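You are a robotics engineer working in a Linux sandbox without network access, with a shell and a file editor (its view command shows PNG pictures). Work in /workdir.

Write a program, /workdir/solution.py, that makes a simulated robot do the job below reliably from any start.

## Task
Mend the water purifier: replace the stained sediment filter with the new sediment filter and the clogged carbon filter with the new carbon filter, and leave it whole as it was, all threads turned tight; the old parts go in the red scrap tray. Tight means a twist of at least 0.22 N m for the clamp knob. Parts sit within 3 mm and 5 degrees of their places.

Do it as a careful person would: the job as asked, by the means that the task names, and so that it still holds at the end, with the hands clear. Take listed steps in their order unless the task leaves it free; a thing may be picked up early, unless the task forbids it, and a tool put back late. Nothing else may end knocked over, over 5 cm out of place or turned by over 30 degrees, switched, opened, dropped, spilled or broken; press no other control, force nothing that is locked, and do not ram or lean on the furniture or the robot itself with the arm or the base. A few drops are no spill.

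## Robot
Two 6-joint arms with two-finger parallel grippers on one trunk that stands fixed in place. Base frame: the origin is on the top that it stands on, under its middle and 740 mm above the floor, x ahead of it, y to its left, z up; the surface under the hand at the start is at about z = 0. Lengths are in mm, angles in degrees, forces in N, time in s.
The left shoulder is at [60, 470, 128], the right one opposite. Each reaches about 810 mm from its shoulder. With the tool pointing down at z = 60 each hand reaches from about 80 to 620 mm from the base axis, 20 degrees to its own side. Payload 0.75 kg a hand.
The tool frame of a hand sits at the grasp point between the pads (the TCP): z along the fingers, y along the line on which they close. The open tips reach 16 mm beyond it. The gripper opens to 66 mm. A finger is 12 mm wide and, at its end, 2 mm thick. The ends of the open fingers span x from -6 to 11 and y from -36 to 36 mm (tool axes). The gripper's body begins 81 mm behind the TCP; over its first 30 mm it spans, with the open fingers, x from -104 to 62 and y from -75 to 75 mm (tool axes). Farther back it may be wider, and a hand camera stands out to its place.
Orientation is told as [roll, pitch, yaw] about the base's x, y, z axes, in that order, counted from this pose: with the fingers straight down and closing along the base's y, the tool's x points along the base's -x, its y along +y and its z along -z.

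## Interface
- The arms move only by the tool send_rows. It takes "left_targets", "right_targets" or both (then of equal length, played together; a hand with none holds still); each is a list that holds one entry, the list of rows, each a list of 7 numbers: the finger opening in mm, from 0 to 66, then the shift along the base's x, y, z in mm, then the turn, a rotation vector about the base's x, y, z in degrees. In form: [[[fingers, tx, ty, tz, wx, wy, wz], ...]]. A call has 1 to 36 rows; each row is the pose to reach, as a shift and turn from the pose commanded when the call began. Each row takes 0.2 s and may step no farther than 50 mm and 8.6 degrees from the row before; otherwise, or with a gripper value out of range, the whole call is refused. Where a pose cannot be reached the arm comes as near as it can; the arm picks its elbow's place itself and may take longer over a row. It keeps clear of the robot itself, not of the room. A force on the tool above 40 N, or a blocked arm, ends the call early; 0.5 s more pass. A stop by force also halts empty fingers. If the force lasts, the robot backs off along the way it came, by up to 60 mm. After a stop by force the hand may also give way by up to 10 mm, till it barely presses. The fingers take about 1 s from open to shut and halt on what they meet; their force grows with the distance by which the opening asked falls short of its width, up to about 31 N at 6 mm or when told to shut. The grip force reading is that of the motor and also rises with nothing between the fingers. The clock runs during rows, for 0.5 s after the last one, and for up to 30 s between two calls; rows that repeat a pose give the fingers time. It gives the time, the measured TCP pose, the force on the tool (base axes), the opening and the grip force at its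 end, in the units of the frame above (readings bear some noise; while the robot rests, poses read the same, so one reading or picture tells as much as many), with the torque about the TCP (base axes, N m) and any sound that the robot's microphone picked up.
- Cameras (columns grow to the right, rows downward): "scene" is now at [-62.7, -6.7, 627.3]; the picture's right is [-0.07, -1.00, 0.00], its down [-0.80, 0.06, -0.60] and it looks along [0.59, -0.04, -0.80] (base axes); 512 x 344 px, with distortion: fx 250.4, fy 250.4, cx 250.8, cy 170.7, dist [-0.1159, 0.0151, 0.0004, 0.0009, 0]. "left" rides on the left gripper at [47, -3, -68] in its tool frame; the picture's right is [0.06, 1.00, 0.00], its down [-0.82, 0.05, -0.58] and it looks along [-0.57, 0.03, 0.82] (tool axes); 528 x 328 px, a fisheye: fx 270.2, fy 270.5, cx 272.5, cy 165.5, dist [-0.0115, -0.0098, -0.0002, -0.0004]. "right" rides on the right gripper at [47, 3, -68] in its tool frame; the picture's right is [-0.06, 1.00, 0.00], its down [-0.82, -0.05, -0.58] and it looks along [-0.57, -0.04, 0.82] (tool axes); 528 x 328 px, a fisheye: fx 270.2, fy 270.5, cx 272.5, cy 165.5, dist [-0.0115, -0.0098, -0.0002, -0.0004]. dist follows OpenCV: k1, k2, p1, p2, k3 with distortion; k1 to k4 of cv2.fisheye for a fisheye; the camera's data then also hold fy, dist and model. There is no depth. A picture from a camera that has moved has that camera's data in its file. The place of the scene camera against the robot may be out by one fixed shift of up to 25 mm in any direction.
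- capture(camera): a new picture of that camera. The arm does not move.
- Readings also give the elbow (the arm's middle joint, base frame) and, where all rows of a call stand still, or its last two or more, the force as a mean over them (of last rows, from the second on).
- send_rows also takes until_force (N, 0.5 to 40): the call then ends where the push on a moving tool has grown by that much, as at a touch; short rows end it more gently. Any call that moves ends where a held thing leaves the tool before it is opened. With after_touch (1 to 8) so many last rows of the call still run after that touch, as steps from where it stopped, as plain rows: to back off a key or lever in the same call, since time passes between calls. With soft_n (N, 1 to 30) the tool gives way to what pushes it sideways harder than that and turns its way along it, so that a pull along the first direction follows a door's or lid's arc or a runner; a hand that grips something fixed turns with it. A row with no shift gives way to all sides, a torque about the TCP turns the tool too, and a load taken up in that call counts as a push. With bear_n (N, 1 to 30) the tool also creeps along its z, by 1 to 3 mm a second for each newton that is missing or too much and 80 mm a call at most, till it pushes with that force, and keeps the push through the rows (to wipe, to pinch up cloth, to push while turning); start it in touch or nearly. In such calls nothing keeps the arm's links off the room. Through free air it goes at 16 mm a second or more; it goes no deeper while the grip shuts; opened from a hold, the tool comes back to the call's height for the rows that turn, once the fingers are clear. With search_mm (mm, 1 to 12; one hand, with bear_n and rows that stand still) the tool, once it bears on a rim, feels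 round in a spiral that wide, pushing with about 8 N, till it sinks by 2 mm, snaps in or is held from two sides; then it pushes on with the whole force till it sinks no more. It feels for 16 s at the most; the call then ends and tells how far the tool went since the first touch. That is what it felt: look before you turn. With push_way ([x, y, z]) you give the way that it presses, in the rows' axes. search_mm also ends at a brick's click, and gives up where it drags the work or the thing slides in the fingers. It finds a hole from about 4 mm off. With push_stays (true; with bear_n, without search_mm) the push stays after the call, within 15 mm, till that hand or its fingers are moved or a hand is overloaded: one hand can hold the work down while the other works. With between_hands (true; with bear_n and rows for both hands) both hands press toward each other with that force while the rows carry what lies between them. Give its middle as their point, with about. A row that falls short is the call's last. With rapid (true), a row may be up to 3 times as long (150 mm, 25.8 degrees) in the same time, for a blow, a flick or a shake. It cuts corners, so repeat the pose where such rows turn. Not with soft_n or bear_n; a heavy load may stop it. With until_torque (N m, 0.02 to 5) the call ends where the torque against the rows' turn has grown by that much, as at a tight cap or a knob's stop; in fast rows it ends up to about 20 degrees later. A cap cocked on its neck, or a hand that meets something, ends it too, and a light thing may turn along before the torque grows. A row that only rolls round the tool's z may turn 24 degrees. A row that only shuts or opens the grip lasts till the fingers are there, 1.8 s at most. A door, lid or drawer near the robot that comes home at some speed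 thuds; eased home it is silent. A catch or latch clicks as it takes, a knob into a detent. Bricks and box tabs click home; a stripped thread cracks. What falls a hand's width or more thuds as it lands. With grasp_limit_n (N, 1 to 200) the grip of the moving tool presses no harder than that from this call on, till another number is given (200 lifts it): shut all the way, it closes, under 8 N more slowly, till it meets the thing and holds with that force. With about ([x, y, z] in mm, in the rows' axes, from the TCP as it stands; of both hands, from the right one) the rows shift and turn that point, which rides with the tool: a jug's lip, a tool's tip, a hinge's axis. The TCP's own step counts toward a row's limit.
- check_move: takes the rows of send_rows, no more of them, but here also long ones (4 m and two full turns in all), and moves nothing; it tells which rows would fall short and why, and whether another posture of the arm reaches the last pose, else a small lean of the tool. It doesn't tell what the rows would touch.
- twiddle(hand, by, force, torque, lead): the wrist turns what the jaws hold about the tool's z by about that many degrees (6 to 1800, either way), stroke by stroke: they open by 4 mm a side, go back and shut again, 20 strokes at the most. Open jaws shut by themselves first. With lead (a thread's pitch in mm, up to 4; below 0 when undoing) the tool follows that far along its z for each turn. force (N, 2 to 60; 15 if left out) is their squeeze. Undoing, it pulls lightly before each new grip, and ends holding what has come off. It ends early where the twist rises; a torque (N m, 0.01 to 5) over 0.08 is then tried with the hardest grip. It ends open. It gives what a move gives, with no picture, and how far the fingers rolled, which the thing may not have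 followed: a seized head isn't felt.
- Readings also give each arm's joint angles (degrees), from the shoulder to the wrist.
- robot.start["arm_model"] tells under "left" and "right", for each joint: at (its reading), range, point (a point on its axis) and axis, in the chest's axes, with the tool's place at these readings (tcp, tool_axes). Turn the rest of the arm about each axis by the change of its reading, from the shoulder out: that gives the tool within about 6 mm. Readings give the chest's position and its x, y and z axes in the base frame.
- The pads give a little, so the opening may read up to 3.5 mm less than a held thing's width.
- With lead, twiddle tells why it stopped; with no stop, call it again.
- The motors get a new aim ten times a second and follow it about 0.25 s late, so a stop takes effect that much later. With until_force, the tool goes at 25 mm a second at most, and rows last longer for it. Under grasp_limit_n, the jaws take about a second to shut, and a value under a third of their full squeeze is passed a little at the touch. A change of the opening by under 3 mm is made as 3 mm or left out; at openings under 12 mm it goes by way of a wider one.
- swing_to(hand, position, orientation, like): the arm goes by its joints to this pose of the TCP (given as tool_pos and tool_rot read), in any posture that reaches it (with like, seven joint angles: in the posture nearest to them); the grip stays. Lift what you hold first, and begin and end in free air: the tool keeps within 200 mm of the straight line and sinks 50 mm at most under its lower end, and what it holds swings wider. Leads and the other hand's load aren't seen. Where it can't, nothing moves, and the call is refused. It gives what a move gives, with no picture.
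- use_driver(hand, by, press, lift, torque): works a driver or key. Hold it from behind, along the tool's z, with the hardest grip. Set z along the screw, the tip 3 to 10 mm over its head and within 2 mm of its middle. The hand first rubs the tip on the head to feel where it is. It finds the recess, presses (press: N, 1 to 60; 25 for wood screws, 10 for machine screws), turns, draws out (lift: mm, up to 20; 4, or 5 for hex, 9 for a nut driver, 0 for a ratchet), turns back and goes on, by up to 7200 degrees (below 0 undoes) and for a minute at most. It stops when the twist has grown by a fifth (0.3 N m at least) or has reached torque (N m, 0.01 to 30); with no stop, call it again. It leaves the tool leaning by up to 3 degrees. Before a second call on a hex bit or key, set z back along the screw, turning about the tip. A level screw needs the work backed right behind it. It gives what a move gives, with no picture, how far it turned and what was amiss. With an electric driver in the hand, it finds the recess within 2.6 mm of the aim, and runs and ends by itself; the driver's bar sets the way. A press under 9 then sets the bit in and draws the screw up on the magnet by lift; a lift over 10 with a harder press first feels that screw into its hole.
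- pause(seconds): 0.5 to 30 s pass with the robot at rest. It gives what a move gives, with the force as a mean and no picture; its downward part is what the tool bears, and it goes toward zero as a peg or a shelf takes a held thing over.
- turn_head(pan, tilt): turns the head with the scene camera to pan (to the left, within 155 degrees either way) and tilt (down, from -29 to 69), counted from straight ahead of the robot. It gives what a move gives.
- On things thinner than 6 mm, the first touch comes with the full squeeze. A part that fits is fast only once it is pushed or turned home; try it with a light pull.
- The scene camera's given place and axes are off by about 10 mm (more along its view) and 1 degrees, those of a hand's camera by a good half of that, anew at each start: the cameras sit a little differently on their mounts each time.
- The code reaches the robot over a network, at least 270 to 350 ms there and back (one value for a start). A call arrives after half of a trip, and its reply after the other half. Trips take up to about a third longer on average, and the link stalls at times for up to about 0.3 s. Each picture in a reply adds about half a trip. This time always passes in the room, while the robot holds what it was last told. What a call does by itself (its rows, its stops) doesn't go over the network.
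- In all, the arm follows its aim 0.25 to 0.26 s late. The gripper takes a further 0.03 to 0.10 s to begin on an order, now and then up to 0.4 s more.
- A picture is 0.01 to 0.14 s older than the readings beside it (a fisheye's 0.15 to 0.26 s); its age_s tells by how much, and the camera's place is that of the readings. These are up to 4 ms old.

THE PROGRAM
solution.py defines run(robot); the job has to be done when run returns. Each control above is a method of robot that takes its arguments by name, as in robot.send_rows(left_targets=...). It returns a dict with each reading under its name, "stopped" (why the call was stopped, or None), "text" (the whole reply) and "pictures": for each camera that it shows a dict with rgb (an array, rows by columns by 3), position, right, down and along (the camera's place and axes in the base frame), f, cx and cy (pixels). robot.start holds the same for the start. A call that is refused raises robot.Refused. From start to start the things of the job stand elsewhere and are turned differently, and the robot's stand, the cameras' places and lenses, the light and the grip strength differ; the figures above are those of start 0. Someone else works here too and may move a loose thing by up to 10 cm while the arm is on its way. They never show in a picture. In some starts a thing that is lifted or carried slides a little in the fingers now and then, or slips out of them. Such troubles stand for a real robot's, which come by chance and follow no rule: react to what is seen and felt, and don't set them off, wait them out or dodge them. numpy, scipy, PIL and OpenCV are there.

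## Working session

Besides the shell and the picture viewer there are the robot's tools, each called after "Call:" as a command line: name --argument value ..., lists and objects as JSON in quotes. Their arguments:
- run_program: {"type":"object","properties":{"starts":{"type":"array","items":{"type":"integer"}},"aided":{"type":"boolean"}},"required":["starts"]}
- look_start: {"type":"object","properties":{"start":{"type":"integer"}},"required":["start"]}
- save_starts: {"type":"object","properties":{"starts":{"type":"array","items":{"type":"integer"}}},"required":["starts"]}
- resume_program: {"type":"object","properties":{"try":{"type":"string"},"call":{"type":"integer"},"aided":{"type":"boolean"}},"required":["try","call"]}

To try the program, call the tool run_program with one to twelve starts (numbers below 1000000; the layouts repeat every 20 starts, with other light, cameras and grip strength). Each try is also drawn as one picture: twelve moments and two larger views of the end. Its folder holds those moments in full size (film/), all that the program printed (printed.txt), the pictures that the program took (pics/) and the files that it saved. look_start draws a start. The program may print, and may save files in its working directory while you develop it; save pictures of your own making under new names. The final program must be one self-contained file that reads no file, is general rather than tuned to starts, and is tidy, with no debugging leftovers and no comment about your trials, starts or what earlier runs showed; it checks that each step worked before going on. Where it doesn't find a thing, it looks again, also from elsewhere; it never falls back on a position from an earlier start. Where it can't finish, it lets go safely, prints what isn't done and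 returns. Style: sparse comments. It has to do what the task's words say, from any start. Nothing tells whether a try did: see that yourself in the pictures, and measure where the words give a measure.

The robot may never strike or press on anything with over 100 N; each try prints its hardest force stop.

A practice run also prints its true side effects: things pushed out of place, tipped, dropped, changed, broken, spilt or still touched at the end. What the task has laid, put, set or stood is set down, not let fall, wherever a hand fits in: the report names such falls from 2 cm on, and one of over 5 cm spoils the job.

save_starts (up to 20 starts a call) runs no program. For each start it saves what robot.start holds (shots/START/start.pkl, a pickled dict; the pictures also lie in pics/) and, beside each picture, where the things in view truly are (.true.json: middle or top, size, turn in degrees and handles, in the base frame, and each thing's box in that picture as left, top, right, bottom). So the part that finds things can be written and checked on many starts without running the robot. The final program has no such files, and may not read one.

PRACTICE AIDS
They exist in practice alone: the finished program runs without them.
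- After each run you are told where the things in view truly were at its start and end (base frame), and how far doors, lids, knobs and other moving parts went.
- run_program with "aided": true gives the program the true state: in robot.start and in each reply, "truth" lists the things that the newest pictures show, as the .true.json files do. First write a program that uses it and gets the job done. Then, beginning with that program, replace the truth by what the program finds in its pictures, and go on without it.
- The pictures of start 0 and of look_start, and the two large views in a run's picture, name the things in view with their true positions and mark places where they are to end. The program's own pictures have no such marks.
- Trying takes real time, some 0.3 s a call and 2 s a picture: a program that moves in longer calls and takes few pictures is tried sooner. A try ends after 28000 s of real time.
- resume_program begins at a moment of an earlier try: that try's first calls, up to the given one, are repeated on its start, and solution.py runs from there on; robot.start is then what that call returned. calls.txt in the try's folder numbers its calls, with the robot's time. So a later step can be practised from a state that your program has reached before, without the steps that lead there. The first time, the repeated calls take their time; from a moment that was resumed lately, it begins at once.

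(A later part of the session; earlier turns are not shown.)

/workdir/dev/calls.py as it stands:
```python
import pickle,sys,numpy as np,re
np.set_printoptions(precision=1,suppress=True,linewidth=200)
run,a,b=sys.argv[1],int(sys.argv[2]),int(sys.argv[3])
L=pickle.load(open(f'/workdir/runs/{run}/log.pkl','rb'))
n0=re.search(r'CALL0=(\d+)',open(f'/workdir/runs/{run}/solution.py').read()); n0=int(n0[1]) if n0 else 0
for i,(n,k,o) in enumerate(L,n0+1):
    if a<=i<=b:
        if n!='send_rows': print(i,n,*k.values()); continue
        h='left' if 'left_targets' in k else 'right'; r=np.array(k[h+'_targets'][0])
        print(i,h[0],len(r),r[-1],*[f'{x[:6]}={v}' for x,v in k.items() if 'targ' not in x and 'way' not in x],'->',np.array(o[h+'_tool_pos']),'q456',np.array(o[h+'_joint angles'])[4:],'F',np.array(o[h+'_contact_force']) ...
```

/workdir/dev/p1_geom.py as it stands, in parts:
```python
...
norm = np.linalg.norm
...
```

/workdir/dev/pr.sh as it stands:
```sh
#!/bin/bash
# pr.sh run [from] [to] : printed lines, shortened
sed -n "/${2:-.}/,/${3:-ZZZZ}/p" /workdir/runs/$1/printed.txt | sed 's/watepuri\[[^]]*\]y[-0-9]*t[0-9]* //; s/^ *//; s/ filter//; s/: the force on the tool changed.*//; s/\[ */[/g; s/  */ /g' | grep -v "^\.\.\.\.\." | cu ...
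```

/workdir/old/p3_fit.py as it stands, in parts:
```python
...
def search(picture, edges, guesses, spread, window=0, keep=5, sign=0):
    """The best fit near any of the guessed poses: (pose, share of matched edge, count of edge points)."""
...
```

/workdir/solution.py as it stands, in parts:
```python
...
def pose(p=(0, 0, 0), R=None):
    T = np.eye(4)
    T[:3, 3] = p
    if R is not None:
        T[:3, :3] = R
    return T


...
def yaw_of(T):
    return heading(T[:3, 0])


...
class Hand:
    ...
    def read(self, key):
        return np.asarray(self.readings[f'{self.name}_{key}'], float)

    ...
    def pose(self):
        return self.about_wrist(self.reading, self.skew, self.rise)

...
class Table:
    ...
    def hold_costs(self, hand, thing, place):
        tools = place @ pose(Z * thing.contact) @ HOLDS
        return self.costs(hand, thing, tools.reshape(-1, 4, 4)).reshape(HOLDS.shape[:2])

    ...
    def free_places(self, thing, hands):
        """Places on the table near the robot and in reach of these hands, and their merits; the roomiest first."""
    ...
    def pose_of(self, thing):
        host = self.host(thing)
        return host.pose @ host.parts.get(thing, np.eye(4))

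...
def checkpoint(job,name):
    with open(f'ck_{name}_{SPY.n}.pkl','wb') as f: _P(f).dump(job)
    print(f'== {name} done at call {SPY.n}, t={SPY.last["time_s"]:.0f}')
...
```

```bash
cd /workdir; cat dev/tools.py | head -60; W=200 dev/pr.sh 036_start25 "== s1" "== s2" | cut -c1-150 | head -120
```

```text
import glob,pickle,json,sys,time,os
for f in sorted(glob.glob('/workdir/dev/p[0-4]_*.py')): exec(open(f).read())
np.set_printoptions(precision=2,suppress=True,linewidth=200)
def toolpose(o,h): return pose(o[h+'_tool_pos'],Rotation.from_euler('xyz',o[h+'_tool_rot'],degrees=True).as_matrix()@DOWN)
def canvas(p,sc=2,gamma=.7,mask=True):
    im=(255*(p.rgb[:,:,::-1]/255)**gamma).astype('u1')
    if mask: im[~p.clear]=im[~p.clear]*.7+np.array([40,0,0])
    return cv2.resize(im,None,fx=sc,fy=sc,interpolation=cv2.INTER_CUBIC)
def draw(im,p,shapes,T,col=(0,255,0)):
    sc=im.shape[1]/p.size[0]
    P=(shapes if callable(shapes) else shapes.edges)(inv(T)[:3,3])[0]
    for u in p.project(apply(T,P)):
        if abs(u).max()<3000: cv2.circle(im,tuple(np.int32((u+.5)*sc)),1,col,-1)
    return im
def sheet(ims,cols,out='/workdir/v/m.png'):
    ims=list(ims)
    H=max(i.shape[0] for i in ims);W=max(i.shape[1] for i in ims)
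    ims=[cv2.copyMakeBorder(i,0,H-i.shape[0],0,W-i.shape[1],0) for i in ims]
    while len(ims)%cols: ims.append(np.zeros_like(ims[0]))
    cv2.imwrite(out,np.vstack([np.hstack(ims[k:k+cols]) for k in range(0,len(ims),cols)]))
def shots(run):
    last={}
    for nm,k,o in pickle.load(open(f'/workdir/runs/{run}/log.pkl','rb')):
        last.update({a:b for a,b in o.items() if a!='pictures'})
        if nm=='capture': yield k['camera'],o['pictures'][k['camera']],dict(last)
def mount(start,h):
    s=pickle.load(open(f'/workdir/shots/{start}/start.pkl','rb')); p=Picture(s['pictures'][h]); N=inv(p.pose)@toolpose(s,h)
    return find_fingers(p,N,66.)+(N,)
def tune(build,x0,views,steps=(2,1,.5,.25),spread=(15,15,15,5,5,5),fixed=()):
    """views: [picture,T]; coordinate search on model sizes"""
    x=dict(x0)
    def cost(x,upd=False):
        m=build(**x);s=0
        for v in views:
            T,q,n=refine(v[0],m.edges,v[1],v[1],spread,reaches=(4,2.5))
            s+=q
            if upd: v[1]=T
        return s/len(views)
    best=cost(x,True)
    for st in steps:
        for rep in range(2):
            ch=False
            for k in x:
                if k in fixed: continue
                for sg in (1,-1):
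                    while True:
                        y={**x,k:x[k]+sg*st}; c=cost(y)
                        if c>best+1e-4: x=y;best=max(c,cost(x,True));ch=True
                        else: break
            if not ch: break
        print(st,x,round(best,4))
    return x
def fits(run):
    """call number -> list of (picture, model, camera, guess, args, result)"""
    out={}
    for n,rgb,clear,at,shapes,spots,period,camera,guess,a,o in pickle.load(open(f'/workdir/runs/{run}/fits.pkl','rb')):
        p=Picture.__new__(Picture); p.__dict__.update(at); p.rgb=rgb.astype('f4'); p.smooth=cv2.GaussianBlur(p.rgb,(0,0),.8)
        p.clear=np.unpackbits(clear)[:rgb.shape[0]*rgb.shape[1]].reshape(rgb.shape[:2])>0
        S=[]
        for c,v in shapes:
== s1 done at call 39, t=98
SCENE 1 42 filthead[383, 22, 135]y-130t0 puricove[24, -237, 39]y-87t0
look #44 l purifier ok q0.80 c1.00 3.8s [368.8 23.3] y-37.9 d [-4.6 3.6] skew [-1. 3.9] rise -2.2 filthead[383, 22, 135]y-130t0 clamknob[383, 22, 162]
look #46 l purifier ok q0.75 c1.00 5.0s [371. 17.4] y-37.9 d [2.2 -5.9] skew [-1.1 3.6] rise -4.7 filthead[383, 22, 135]y-130t0 clamknob[383, 22, 162]
look #49 l purifier ok q0.72 c1.00 2.3s [370.9 17.7] y-38.0 d [-0.1 0.3] skew [-1. 3.7] rise -5.1 filthead[383, 22, 135]y-130t0 clamknob[383, 22, 162]
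look #52 l purifier ok q0.71 c1.00 4.5s [370.7 17.9] y-38.0 d [-0.2 0.3] skew [-1. 3.7] rise -5.2 filthead[383, 22, 135]y-130t0 clamknob[383, 22, 162]
look #55 l purifier ok q0.71 c1.00 5.4s [371.2 17.9] y-37.9 d [0.6 -0. ] skew [-0.9 3.6] rise -5.0 filthead[383, 22, 135]y-130t0 clamknob[383, 22, 162
look #61 l purifier ok q0.73 c1.00 0.7s [367.7 19.4] y-38.1 d [-3.5 1.5] skew [-1.3 3.7] rise -3.7 filthead[383, 22, 135]y-130t0 clamknob[383, 22, 162
look #63 l purifier ok q0.71 c1.00 0.2s [367.3 19.5] y-38.1 d [-0.4 0.1] skew [-1.4 3.8] rise -3.2 filthead[383, 22, 135]y-130t0 clamknob[383, 22, 162
close_in #63 t154 left [368.6 17.5 173.1] z [0.8 -1.5 -57.3] q6 -0.2 F [1. -1.1 -0.5] Tz 0.01 w 53.9
look #65 l purifier ok q0.77 c1.00 0.5s [374.7 13.4] y-37.7 d [7.4 -6.1] skew [-0.8 1.8] rise -0.1 filthead[383, 22, 135]y-130t0 clamknob[383, 22, 162
look #69 l purifier ok q0.74 c1.00 0.3s [370.4 19.3] y-38.1 d [-4.3 6. ] skew [-0.9 3.6] rise -3.4 filthead[383, 22, 135]y-130t0 clamknob[383, 22, 162
look #73 l purifier ok q0.78 c1.00 0.3s [370.1 19.4] y-38.3 d [-0.3 0. ] skew [-1. 3.7] rise -3.3 filthead[383, 22, 135]y-130t0 clamknob[383, 22, 162]
look #77 l purifier ok q0.75 c1.00 0.3s [370.8 19.3] y-38.2 d [0.7 -0.1] skew [-0.8 3.6] rise -3.6 filthead[383, 22, 135]y-130t0 clamknob[383, 22, 162
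look #79 l purifier ok q0.77 c1.00 0.4s [370.2 19.4] y-38.2 d [-0.6 0.2] skew [-1. 3.6] rise -3.7 filthead[383, 22, 135]y-130t0 clamknob[383, 22, 162]
height 0.23721794534964613
look #84 l purifier ok q0.78 c1.00 0.3s [369.5 19.5] y-38.4 d [-0.7 0.1] skew [-1.1 3.7] rise -3.1 filthead[383, 22, 136]y-130t0 clamknob[383, 22, 164
look #88 l purifier ok q0.76 c1.00 0.3s [370.2 19.6] y-38.2 d [0.7 0.1] skew [-0.9 3.8] rise -3.3 filthead[383, 22, 136]y-130t0 clamknob[383, 22, 164]
height 1.1088989820669515
look #93 l purifier ok q0.73 c1.00 0.3s [369.5 19.1] y-38.4 d [-0.8 -0.5] skew [-1.1 3.8] rise -3.5 filthead[383, 22, 136]y-130t0 clamknob[383, 22, 16
look #97 l purifier ok q0.76 c1.00 0.3s [369.3 19.7] y-38.3 d [-0.1 0.6] skew [-1.1 3.8] rise -3.3 filthead[383, 22, 136]y-130t0 clamknob[383, 22, 165
look #101 l purifier ok q0.76 c1.00 0.4s [370. 19.6] y-38.2 d [0.7 -0.1] skew [-0.9 3.7] rise -3.5 filthead[383, 22, 136]y-130t0 clamknob[383, 22, 165
look #105 l purifier ok q0.78 c1.00 0.3s [369.2 19.8] y-38.4 d [-0.8 0.2] skew [-1.1 3.8] rise -3.5 filthead[383, 22, 136]y-130t0 clamknob[383, 22, 16
look #109 l purifier ok q0.75 c1.00 0.4s [369.5 19.7] y-38.3 d [0.3 -0.2] skew [-1.1 3.8] rise -3.1 filthead[383, 22, 136]y-130t0 clamknob[383, 22, 16
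height 2.1033106677186355
look #114 l purifier ok q0.76 c1.00 0.3s [369.2 19.1] y-38.2 d [-0.3 -0.6] skew [-1.2 3.7] rise -3.5 filthead[383, 22, 136]y-130t0 clamknob[383, 22, 1
look #118 l purifier ok q0.77 c1.00 0.4s [369. 19.4] y-38.4 d [-0.2 0.3] skew [-1.1 3.7] rise -3.4 filthead[383, 22, 136]y-130t0 clamknob[383, 22, 166
height 2.8683112237348114
look #123 l purifier ok q0.73 c1.00 0.9s [368.7 19.3] y-38.4 d [-0.3 -0.1] skew [-1.2 3.8] rise -3.6 filthead[383, 22, 136]y-130t0 clamknob[383, 22, 1
look #127 l purifier ok q0.72 c1.00 0.4s [368.2 19.8] y-38.4 d [-0.4 0.6] skew [-1.3 3.9] rise -3.3 filthead[383, 22, 136]y-130t0 clamknob[383, 22, 16
height 3.853297992284827
look #132 l purifier ok q0.70 c1.00 0.3s [368.4 19.9] y-38.3 d [0.2 0.1] skew [-1.3 4. ] rise -4.1 filthead[383, 22, 136]y-130t0 clamknob[383, 22, 168
look #135 l purifier ok q0.70 c1.00 0.4s [367.8 19.6] y-38.4 d [-0.6 -0.3] skew [-1.4 4. ] rise -3.4 filthead[383, 22, 136]y-130t0 clamknob[383, 22, 1
height 4.8907589561441585
look #140 l purifier ok q0.68 c0.97 1.4s [368.3 19.7] y-38.2 d [0.5 0.1] skew [-1.2 4. ] rise -4.0 filthead[383, 22, 136]y-130t0 clamknob[383, 22, 169
look #144 l purifier ok q0.70 c1.00 0.4s [367.9 20. ] y-38.4 d [-0.4 0.3] skew [-1.3 4.2] rise -3.7 filthead[383, 22, 136]y-130t0 clamknob[383, 22, 16
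look #148 l purifier ok q0.70 c1.00 1.5s [367.4 20. ] y-38.4 d [-0.5 -0. ] skew [-1.4 4. ] rise -3.1 filthead[383, 22, 136]y-130t0 clamknob[383, 22, 1
look #152 l purifier ok q0.71 c1.00 1.2s [367.5 19.6] y-38.5 d [0.1 -0.4] skew [-1.5 4. ] rise -3.2 filthead[383, 22, 136]y-130t0 clamknob[383, 22, 16
look #156 l purifier ok q0.72 c1.00 1.4s [367.6 19.8] y-38.5 d [0.2 0.1] skew [-1.3 4.1] rise -3.6 filthead[383, 22, 136]y-130t0 clamknob[383, 22, 169
height 5.977423542181147
look #161 l purifier ok q0.69 c1.00 0.8s [373.3 14.4] y-37.9 d [5.6 -5.3] skew [-1. 3.2] rise -5.9 filthead[383, 22, 136]y-130t0 clamknob[383, 22, 170
look #166 l purifier ok q0.74 c1.00 0.8s [369. 19.3] y-38.3 d [-4.3 4.9] skew [-1.2 3.8] rise -3.4 filthead[383, 22, 136]y-130t0 clamknob[383, 22, 170
look #170 l purifier ok q0.77 c1.00 0.8s [368.9 19.4] y-38.3 d [-0.1 0.2] skew [-1.2 3.9] rise -3.4 filthead[383, 22, 136]y-130t0 clamknob[383, 22, 17
look #174 l purifier ok q0.76 c1.00 0.8s [369.2 20.1] y-38.4 d [0.3 0.6] skew [-1.1 3.9] rise -3.2 filthead[383, 22, 136]y-130t0 clamknob[383, 22, 170
look #178 l purifier ok q0.78 c1.00 2.3s [369.5 19. ] y-38.2 d [0.4 -1.1] skew [-1.1 3.7] rise -3.7 filthead[383, 22, 136]y-130t0 clamknob[383, 22, 17
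TROUBLE unscrew the clamp knob the fingers do not close on the clamp knob
== trouble2 done at call 179, t=499
look #184 l purifier ok q0.76 c1.00 5.0s [374.4 19. ] y-38.1 d [4.9 0. ] skew [-0.7 3.3] rise -5.9 filthead[383, 22, 136]y-130t0 clamknob[383, 22, 170
look #186 l purifier ok q0.80 c1.00 1.7s [376.2 13. ] y-38.0 d [1.8 -6. ] skew [-0.7 1.5] rise 0.5 filthead[383, 22, 136]y-130t0 clamknob[383, 22, 170
look #189 l purifier ok q0.69 c1.00 5.9s [372.7 16. ] y-38.0 d [-3.5 2.9] skew [-0.9 3.3] rise -6.7 filthead[383, 22, 136]y-130t0 clamknob[383, 22, 17
look #192 l purifier ok q0.72 c1.00 5.4s [372.6 15.7] y-38.1 d [-0.1 -0.3] skew [-0.9 3.2] rise -7.0 filthead[383, 22, 136]y-130t0 clamknob[383, 22, 1
look #195 l purifier ok q0.72 c1.00 2.8s [373.7 15.6] y-38.2 d [1.1 -0.1] skew [-0.7 3.3] rise -5.0 filthead[383, 22, 136]y-130t0 clamknob[383, 22, 17
look #201 l purifier ok q0.73 c1.00 0.9s [370.6 17.6] y-38.3 d [-3. 2.] skew [-1. 3.1] rise -3.4 filthead[383, 22, 136]y-130t0 clamknob[383, 22, 170]y
look #205 l purifier ok q0.72 c1.00 0.8s [370.8 18.2] y-38.4 d [0.1 0.7] skew [-1. 3.1] rise -3.5 filthead[383, 22, 136]y-130t0 clamknob[383, 22, 170]
look #209 l purifier ok q0.69 c1.00 0.3s [370.7 17.8] y-38.4 d [-0.1 -0.4] skew [-1.1 3.1] rise -3.4 filthead[383, 22, 136]y-130t0 clamknob[383, 22, 1
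close_in #209 t580 left [372.1 16.8 177.5] z [2.2 -3.2 -57.2] q6 0.0 F [5.3 -7.5 3.8] Tz -0.04 w 53.9
look #211 l purifier ok q0.76 c1.00 0.7s [371.9 14.4] y-37.6 d [1.2 -3.5] skew [-1.3 3.1] rise -2.9 filthead[383, 22, 136]y-130t0 clamknob[383, 22, 17
look #215 l purifier ok q0.77 c1.00 0.4s [368.6 19.2] y-38.4 d [-3.3 4.8] skew [-1.2 3.8] rise -3.4 filthead[383, 22, 136]y-130t0 clamknob[383, 22, 17
look #217 l purifier ok q0.77 c1.00 0.5s [369.1 19.9] y-38.4 d [0.5 0.8] skew [-1.1 3.9] rise -3.4 filthead[383, 22, 136]y-130t0 clamknob[383, 22, 170
height 6.923672382403741
look #222 l purifier ok q0.72 c1.00 0.4s [369.8 14.8] y-38.3 d [0.7 -5.1] skew [-1.6 3.5] rise -4.5 filthead[383, 22, 136]y-130t0 clamknob[383, 22, 17
look #229 l purifier ok q0.74 c1.00 0.5s [370. 20.1] y-38.8 d [0.2 5.2] skew [-0.7 3.7] rise -3.4 filthead[382, 22, 136]y-131t0 clamknob[383, 22, 170]
look #232 l purifier ok q0.71 c1.00 0.6s [370.4 20.7] y-38.6 d [0.3 0.6] skew [-0.7 3.8] rise -3.4 filthead[382, 22, 136]y-131t0 clamknob[383, 22, 170
height 7.61737910945222
inspect #236 clamp knob ok [-0.5 0.2 15. ] axis [-1. 0.5] at [369.9 20.7 185.3] y-38.1 clamknob[380, 25, 196]y-180t3
look #236 l purifier ok q0.78 c1.00 0.6s [370.2 14. ] y-38.5 d [-0.2 -6.7] skew [-1.4 3.4] rise -5.1 filthead[382, 22, 136]y-131t0 clamknob[380, 25, 1
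gap 31.728550428694547 rose 25.122682388430235
lift #237 t656 left [368.6 18.1 198.7] z [0.9 -2.3 -57.2] q6 164.4 F [0.6 -0.6 0.1] Tz 0.01 w 32.8
carry #240 t668 left [19.4 231.6 44.4] z [0.9 -0.6 -57.3] q6 9.7 F [-0.7 -4.1 -2.2] Tz 0.04 w 32.8
inspect #241 clamp knob ok [-0.7 0.2 15.1] axis [-1. 0.8] at [19.8 230.6 29.3] y119.7 clamknob[34, 232, 44]y-21t1
11 3 0.0 0.0 {} [0.1 2.8 6. ]
bear 6.0 #243 t673 left [17.4 229.9 21.1] z [0.2 -1.9 -57.3] q6 9.6 F [-0.2 -0.9 2.8] Tz 0.00 w 32.8
6 3 0.0 0.0 {} [-0.3 3.2 -1.4]
bear -1.4 #244 t675 left [17.2 229.3 13.7] z [0.2 -1.9 -57.3] q6 9.6 F [-0.3 -1.3 2. ] Tz -0.03 w 32.8
6 3 0.0 0.0 {} [0.6 2. -2.3]
bear -2.3 #245 t678 left [17.8 230.6 12.8] z [0.4 -1.5 -57.3] q6 9.6 F [-1. -0.6 -1. ] Tz -0.01 w 32.8
release #247 t682 left [20.5 237.5 48.7] z [0.8 -0.6 -57.3] q6 9.9 F [0. 0.5 -4.1] Tz 0.04 w 53.6
look #248 l clamp knob ok q0.75 c1.00 0.6s [20.2 228.1] y119.3 d [2.2 -1.4] skew [-1. 2.7] rise -3.4 clamknob[33, 231, 11]y-22t0
== s2 done at call 248, t=682
== s10 done at call 489, t=1367
look #491 l purifier ok q0.73 c1.00 0.5s [367.8 18.2] y-129.7 d [0. -1.7] skew [-1.5 3.8] rise -2.8 filthead[383, 21, 136]y-131t0 clamknob[383, 22, 17
look #495 l purifier ok q0.71 c1.00 0.4s [368.5 18.5] y-129.4 d [0.7 0.3] skew [-1.3 3.8] rise -3.9 filthead[383, 21, 136]y-131t0 clamknob[383, 22, 17
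look #499 l purifier ok q0.72 c1.00 0.4s [368.7 18.2] y-129.3 d [0.1 -0.3] skew [-1.3 3.7] rise -3.3 filthead[383, 21, 136]y-131t0 clamknob[383, 22, 1
look #503 l purifier ok q0.71 c1.00 0.5s [369. 18.3] y-129.4 d [0.3 0.1] skew [-1.3 3.6] rise -3.4 filthead[383, 21, 136]y-131t0 clamknob[383, 22, 170
height 5.8 twist 0.11
look #508 l purifier ok q0.73 c1.00 0.9s [368.6 18.5] y-129.5 d [-0.3 0.1] skew [-1.3 3.8] rise -3.4 filthead[383, 21, 136]y-131t0 clamknob[383, 22, 1
look #511 l purifier ok q0.73 c1.00 0.5s [368. 19.2] y-129.4 d [-0.7 0.7] skew [-1.3 3.9] rise -3.2 filthead[383, 21, 136]y-131t0 clamknob[383, 22, 16
height 4.3 twist 0.11
look #516 l purifier ok q0.69 c1.00 0.6s [369.6 19.8] y-129.4 d [1.6 0.7] skew [-0.7 3.8] rise -3.2 filthead[382, 21, 136]y-131t0 clamknob[383, 22, 16
look #520 l purifier ok q0.72 c1.00 0.5s [369.6 20.5] y-129.3 d [0. 0.7] skew [-0.7 3.8] rise -3.2 filthead[382, 21, 136]y-131t0 clamknob[383, 22, 168
height 2.8 twist 0.10
look #525 l purifier ok q0.72 c1.00 0.5s [369.4 20.9] y-129.3 d [-0.2 0.3] skew [-0.7 3.9] rise -3.5 filthead[382, 21, 136]y-131t0 clamknob[383, 22, 1
look #528 l purifier ok q0.73 c1.00 0.5s [369.8 20.6] y-129.2 d [0.4 -0.3] skew [-0.7 3.9] rise -3.4 filthead[382, 21, 136]y-131t0 clamknob[383, 22, 1
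height 2.3 twist 0.06
look #533 l purifier FAIL q0.42 c0.98 0.4s [369.8 20.6] y-129.2 d [0. 0.] skew [-0.7 3.9] rise -3.4 filthead[383, 22, 136]y-133t0 clamknob[383, 22, 16
look #533 l purifier ok q0.54 c1.00 10.0s [361.9 11.3] y-116.0 d [-7.9 -9.3] skew [-1.3 3.5] rise -8.6 filthead[383, 22, 136]y-133t0 clamknob[383, 22,
look #537 l purifier FAIL q0.48 c0.94 0.3s [361.9 11.3] y-116.0 d [0. 0.] skew [-1.3 3.5] rise -8.6 filthead[383, 21, 136]y-131t0 clamknob[383, 22, 16
look #537 l purifier ok q0.70 c1.00 6.8s [367.8 21.2] y-129.0 d [5.9 9.9] skew [-1.1 4.2] rise -3.3 filthead[383, 21, 136]y-131t0 clamknob[383, 22, 16
look #539 l purifier ok q0.69 c1.00 0.2s [367.9 21.3] y-129.1 d [0.1 0.1] skew [-1.1 4.2] rise -3.3 filthead[383, 21, 136]y-131t0 clamknob[383, 22, 16
height 1.1 twist 0.05
look #544 l purifier ok q0.70 c1.00 0.4s [367.6 21.1] y-129.1 d [-0.3 -0.2] skew [-1.2 4.4] rise -3.4 filthead[383, 21, 136]y-131t0 clamknob[383, 22, 
look #547 l purifier ok q0.70 c1.00 0.3s [367.9 20.6] y-129.1 d [0.3 -0.6] skew [-1.1 4.1] rise -3.4 filthead[383, 21, 136]y-131t0 clamknob[383, 22, 1
height -0.1 twist 0.09
look #552 l purifier ok q0.66 c1.00 0.3s [368.5 21.6] y-127.6 d [0.6 1. ] skew [-0.9 4.2] rise -3.4 filthead[383, 21, 136]y-129t0 clamknob[383, 22, 16
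look #556 l purifier ok q0.68 c1.00 0.3s [369.1 21.6] y-127.5 d [0.6 0. ] skew [-0.7 4.2] rise -3.2 filthead[383, 21, 136]y-129t0 clamknob[383, 22, 16
height -1.2 twist 0.07
look #561 l purifier ok q0.69 c1.00 0.5s [368.8 19.1] y-127.5 d [-0.3 -2.5] skew [-1.1 3.8] rise -3.1 filthead[383, 21, 136]y-129t0 clamknob[383, 22, 
look #564 l purifier ok q0.70 c1.00 0.4s [370.1 19.6] y-127.4 d [1.3 0.5] skew [-0.8 3.8] rise -3.3 filthead[383, 21, 136]y-129t0 clamknob[383, 22, 16
STOP 566 stopped in row 17 (left hand): the torque grew by the amount asked; the commanded pose is now the measured one
height -0.9 twist -0.23
twist -0.2317227725974781 23.5
twist 0.2838324000547331 29.7
twist 0.32350206991123814 36.4
twist 0.3847845011241802 43.5
twist 0.4384310456097303 50.2
lift #572 t1630 left [369.6 22.1 212.8] z [3.1 -4.2 -57.1] q6 -51.5 F [-7.2 11.8 -5.1] Tz 0.04 w 51.6
== s11 done at call 573, t=1632
spot #577 purifier ok q0.85 c0.98 0.3s [374.8 18.9 0. ] y-129 puricove[24, -237, 39]y-87t0
choose right cover cost 12 spin 11 lean 28 0.5s
look #580 r cover ok q0.92 c0.92 1.8s [18.7 -237.3] y1.6 d [-1.5 -3.5] skew [-0.9 1.4] rise 0.0 puricove[24, -237, 39]y-87t0
```

```bash
cd /workdir; python3 dev/calls.py 036_start25 158 180 | cut -c1-200; python3 - <<'EOF'
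import pickle,numpy as np
L=pickle.load(open('/workdir/runs/036_start25/log.pkl','rb'))
for i in range(158,179):
    n,k,o=L[i]
    if n=='send_rows': print(i+1,o['left_joint angles'])
EOF
```

```text
158 l 18 [  0.    0.   -0.    1.1 -23.   26.4 328.1] -> [380.5  10.4 179.7] q456 [  0.   97.1 164.1] F [ 5.9 -7.6  3.7] T-0.08 w 33.9  ["left joints allow a turn about the tool's z of: [340.0, -10.0]"
159 l 3 [52.  0. -0.  0.  0.  0. -0.] -> [381.2   9.9 179.4] q456 [ -0.2  96.7 164.1] F [  6.9 -10.2   3.3] T-0.07 w 51.9  ["left joints allow a turn about the tool's z of: [340.0, -10.0]"]
160 l 18 [  52.     0.     0.    -0.    22.9  -26.3 -327.2] -> [380.3  12.1 185.1] q456 [ -0.7 110.9  -5.3] F [0.9 0.7 1.1] T0.01 w 51.9  ['left hand out of reach, approached as far as the arm can: ro
161 capture left
162 l 36 [  52.    -6.3   -5.2   -3.1    8.3   -8.9 -159.9] -> [376.2   6.5 171. ] q456 [  -1.1  105.  -165.6] F [  8.3 -12.4   3.2] T-0.08 w 51.9  ["left joints allow a turn about the tool's z of: [1
163 l 10 [52.   5.7  1.5  9.  -3.7 -2.7  0.7] -> [379.    6.9 179.7] q456 [  -1.    95.5 -165.3] F [ 5.2 -8.2  0.8] T-0.05 w 51.9  ["left joints allow a turn about the tool's z of: [10.0, -340.0]"]
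164 l 14 [52.   2.9  1.1  0.3 -0.   0.   0.4] -> [381.4   8.8 188.6] q456 [  -1.2   96.4 -165.1] F [ 2.1 -1.5  0.2] T-0.03 w 51.9  ["left joints allow a turn about the tool's z of: [10.0, -340.0]"]
165 l 15 [52.   0.5 -0.8 -8.6  0.5  0.5 -0.1] -> [380.1   8.9 179.9] q456 [  -0.8   95.9 -165.1] F [-3.8  4.4 -1.8] T-0.01 w 51.9  ["left joints allow a turn about the tool's z of: [10.0, -340.0]"]
166 capture left
167 l 14 [52.  -0.7  2.3 -2.3  0.2 -0.3 -0.1] -> [380.5  11.5 175.3] q456 [  -1.2   94.6 -165.2] F [ 1.3 -2.1 -0.1] T0.02 w 51.9  ["left joints allow a turn about the tool's z of: [10.0, -340.0]"]
168 l 14 [52.  -1.1 -0.3  2.3 -0.1 -0.1 -0.2] -> [379.3  10.2 180.5] q456 [  -1.3   95.5 -165.2] F [-2.4  3.4 -1.4] T-0.03 w 51.9  ["left joints allow a turn about the tool's z of: [10.0, -340.0]"]
169 l 14 [52.   0.1  1.  -2.9 -0.   0.2  0. ] -> [379.5  11.  171.2] q456 [  -1.1   93.8 -165.2] F [ 5.  -8.3  1.7] T0.00 w 51.9  ["left joints allow a turn about the tool's z of: [10.0, -340.0]"]
170 capture left
171 l 15 [52.   0.   0.3  6.3 -0.2 -0.3 -0.1] -> [379.1  12.9 178.5] q456 [  -1.2   95.  -165.4] F [-5.6  7.  -4.7] T-0.05 w 51.9  ["left joints allow a turn about the tool's z of: [10.0, -340.0]"]
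172 l 14 [52.   0.4 -1.6 -0.9 -0.2 -0.3  0.1] -> [378.8  10.  174.3] q456 [  -1.3   93.8 -165.2] F [-0.7  0.5 -2.6] T0.01 w 51.9  ["left joints allow a turn about the tool's z of: [10.0, -340.0]"]
173 l 14 [52.   0.7  1.3  3.2  0.   0.1  0. ] -> [380.7  12.  185.6] q456 [  -1.2   95.4 -165.3] F [-2.5  3.4 -2.3] T-0.03 w 51.9  ["left joints allow a turn about the tool's z of: [10.0, -340.0]"]
174 capture left
175 l 15 [52.  -1.  -0.6 -8.5  1.2  1.   0. ] -> [379.4  10.8 171.4] q456 [  -0.9   96.1 -165.2] F [ 4.  -6.1  1. ] T0.02 w 51.9  ["left joints allow a turn about the tool's z of: [10.0, -340.0]"]
176 l 15 [52.   0.3  0.6  5.7 -0.1 -0.4  0. ] -> [380.8  10.7 181.6] q456 [  -1.5   97.2 -165.1] F [ 2.5 -5.1  2.2] T-0.02 w 51.9  ["left joints allow a turn about the tool's z of: [10.0, -340.0]"]
177 l 14 [52.  -1.1  0.7 -4.5  0.2  0.5 -0.1] -> [379.2  12.2 172.1] q456 [  -0.9   96.  -165.3] F [ 3.6 -5.6  0.1] T-0.01 w 51.9  ["left joints allow a turn about the tool's z of: [10.0, -340.0]"]
178 capture left
179 l 15 [52.   0.5 -1.   5.7 -0.9 -0.9 -0.1] -> [379.1  10.8 177. ] q456 [  -1.2   95.1 -165.3] F [ 4.8 -5.6  1. ] T0.00 w 51.9  ["left joints allow a turn about the tool's z of: [10.0, -340.0]"]
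180 l 3 [66.  0.  0.  0. -0.  0.  0.] -> [379.6  10.  175.8] q456 [  -1.2   94.6 -165.3] F [  9.5 -13.5   4.1] T0.02 w 65.8  ["left joints allow a turn about the tool's z of: [10.0, -340.0]"]
159 [55.1, 42.5, 0.0, 34.2, -0.2, 96.7, 164.1]
160 [55.3, 52.4, 0.0, 13.9, -0.7, 110.9, -5.3]
162 [56.1, 49.1, 0.0, 23.2, -1.1, 105.0, -165.6]
163 [55.8, 41.9, 0.0, 35.4, -1.0, 95.5, -165.3]
164 [55.5, 41.7, 0.0, 34.0, -1.2, 96.4, -165.1]
165 [55.5, 41.9, 0.0, 35.2, -0.8, 95.9, -165.1]
167 [55.5, 41.1, 0.0, 37.6, -1.2, 94.6, -165.2]
168 [55.7, 41.3, 0.0, 36.2, -1.3, 95.5, -165.2]
169 [55.5, 40.8, 0.0, 38.9, -1.1, 93.8, -165.2]
171 [55.5, 40.7, 0.0, 37.7, -1.2, 95.0, -165.4]
172 [55.7, 40.7, 0.0, 38.5, -1.3, 93.8, -165.2]
173 [55.4, 40.6, 0.0, 36.5, -1.2, 95.4, -165.3]
175 [55.5, 42.4, 0.0, 36.0, -0.9, 96.1, -165.2]
176 [55.6, 42.4, 0.0, 34.0, -1.5, 97.2, -165.1]
177 [55.4, 42.0, 0.0, 36.5, -0.9, 96.0, -165.3]
179 [55.6, 41.2, 0.0, 37.0, -1.2, 95.1, -165.3]
```

```bash
cd /workdir; cat > dev/off.py <<'EOF'
# offline: load a checkpoint.  exec this, then job=load(run,name)
import glob,pickle,io,sys,time
for f in sorted(glob.glob('/workdir/dev/p[0-9]_*.py')): exec(open(f).read())
np.set_printoptions(precision=1,suppress=True,linewidth=200)
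def load(run,name):
    f=sorted(glob.glob(f'/workdir/runs/{run}/ck_{name}_*.pkl'))[0]; n=int(f.split('_')[-1][:-4])
    L=pickle.load(open(f'/workdir/runs/{run}/log.pkl','rb')); R={}
    import re; n0=re.search(r'CALL0=(\d+)',open(f'/workdir/runs/{run}/solution.py').read()); n0=int(n0[1]) if n0 else 0
    for _,_,o in L[:n-n0]: R.update(o)
    class U(pickle.Unpickler):
        def persistent_load(s,i): return None if i=='robot' else R if i=='readings' else globals()[i[6:]]
    return U(open(f,'rb')).load()
EOF
python3 - <<'EOF'
exec(open('/workdir/dev/off.py').read())
j=load('036_start24','trouble3'); h=j.near
print([(t.name,t.pose[:2,3]) for t in j.standing])
P,M=j.free_places(j.head,[h])
for p,m in list(zip(P,M))[:8]: print(p[:2,3],yaw_of(p),m,j.hold_costs(h,j.head,p).min())
print(j.hold_costs(h,j.head,j.pose_of(j.head)).min())
EOF
```

```text
[('purifier', array([274.3,  76.4])), ('scrap tray', array([ 221.5, -269.9])), ('spares tray', array([279.5, 290.1])), ('new sediment filter', array([283. , 326.7])), ('new carbon filter', array([278.2, 254.6])), ('cover', array([  21.5, -197. ])), ('clamp knob', array([ 21.1, 229.1]))]
[ 350. -130.] 29.999999999999996 -23.08312901867822 76.59397822559876
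[ 350. -130.] 119.99999999999999 -23.08312901867822 76.59397822559876
[ 350. -130.] -149.99999999999997 -23.08312901867825 76.59397822559876
[ 90. 310.] 119.99999999999999 -68.34772943349277 0.34513225718350216
[ 90. 310.] 29.999999999999996 -68.34772943349277 0.34513225718350443
[ 90. 310.] -149.99999999999997 -68.34772943349283 0.34513225718350443
[ 90. 310.] -59.99999999999999 -68.34772943349283 0.34513225718350443
[ 20. 130.] -90.00000000000001 -995.6 14.036256024054627
8.396881119768972
```

```bash
cd /workdir; python3 - <<'EOF'
exec(open('/workdir/dev/off.py').read())
D=[]
for run in glob.glob('runs/036_*'):
    L=pickle.load(open(run+'/log.pkl','rb')); last={}
    for n,k,o in L:
        if n=='send_rows' and len(k)==1 and last and not o['stopped']:
            h='left' if 'left_targets' in k else 'right'; r=np.array(k[h+'_targets'][0])
            if 13<=len(r)<=17 and np.abs(np.diff(r[-12:,3])).max()>3 and norm(r[-1,1:4])<10 and h+'_tool_pos' in last:
                D.append([o[h+'_joint angles'][3],*r[-1,1:4],*(np.array(o[h+'_tool_pos'])-last[h+'_tool_pos'])])
        last.update(o)
D=np.array(D); print(len(D))
for a,b in ((0,40),(40,55),(55,75),(75,100),(100,180)):
    d=D[(D[:,0]>=a)&(D[:,0]<b)]
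    print(a,b,len(d),*['g%.2f sd%.1f m%.1f'%((g:=(d[:,i]@d[:,i+3])/(d[:,i]@d[:,i])),np.std(d[:,i+3]-g*d[:,i]),np.mean(d[:,i+3]-g*d[:,i])) for i in (1,2,3)],sep=' | ')
EOF
cat shots/4/pics/*scene.true.json | head -c 900
```

```text
321
0 | 40 | 110 | g1.12 sd1.1 m0.0 | g0.84 sd1.4 m0.4 | g1.21 sd4.0 m-0.2
40 | 55 | 70 | g1.22 sd0.9 m-0.1 | g0.99 sd1.1 m-0.2 | g1.11 sd3.3 m0.0
55 | 75 | 105 | g1.17 sd0.8 m-0.2 | g1.07 sd0.8 m0.0 | g0.76 sd2.3 m0.0
75 | 100 | 33 | g1.10 sd0.8 m-0.4 | g1.10 sd0.8 m-0.3 | g0.91 sd1.2 m-0.8
100 | 180 | 3 | g0.99 sd0.7 m0.6 | g0.70 sd0.1 m-0.3 | g1.05 sd0.7 m-0.1
{"time_s": 0.0, "things": [{"name": "water purifier", "centre": [289.0, 56.0, 83.0], "size": [207.0, 152.0, 166.0], "yaw": -82.0, "tilt": 0, "foot_top_z": [0.0, 166.0], "box": [184, 185, 253, 244]}, {"name": "new sediment filter", "centre": [285.0, 332.0, 54.0], "size": [44.0, 44.0, 100.0], "yaw": -94.0, "tilt": 0, "foot_top_z": [4.0, 104.0], "box": [105, 198, 134, 228]}, {"name": "new carbon filter", "centre": [281.0, 261.0, 54.0], "size": [44.0, 44.0, 100.0], "yaw": -94.0, "tilt": 0, "foot_top_z": [4.0, 104.0], "box": [131, 197, 158, 228]}, {"name": "membrane filter", "centre": [328.0, 52.0, 76.0], "size": [44.0, 44.0, 100.0], "yaw": -82.0, "tilt": 0, "foot_top_z": [26.0, 126.0]}, {"name": "mineral filter", "centre": [318.0, 127.0, 76.0], "size": [44.0, 44.0, 100.0], "yaw": -82.0, "tilt": 0, "foot_top_z": [26.0, 126.0]}, {"name": "filter head", "centre": [285.0, 84.0, 135.0], "size": [
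```

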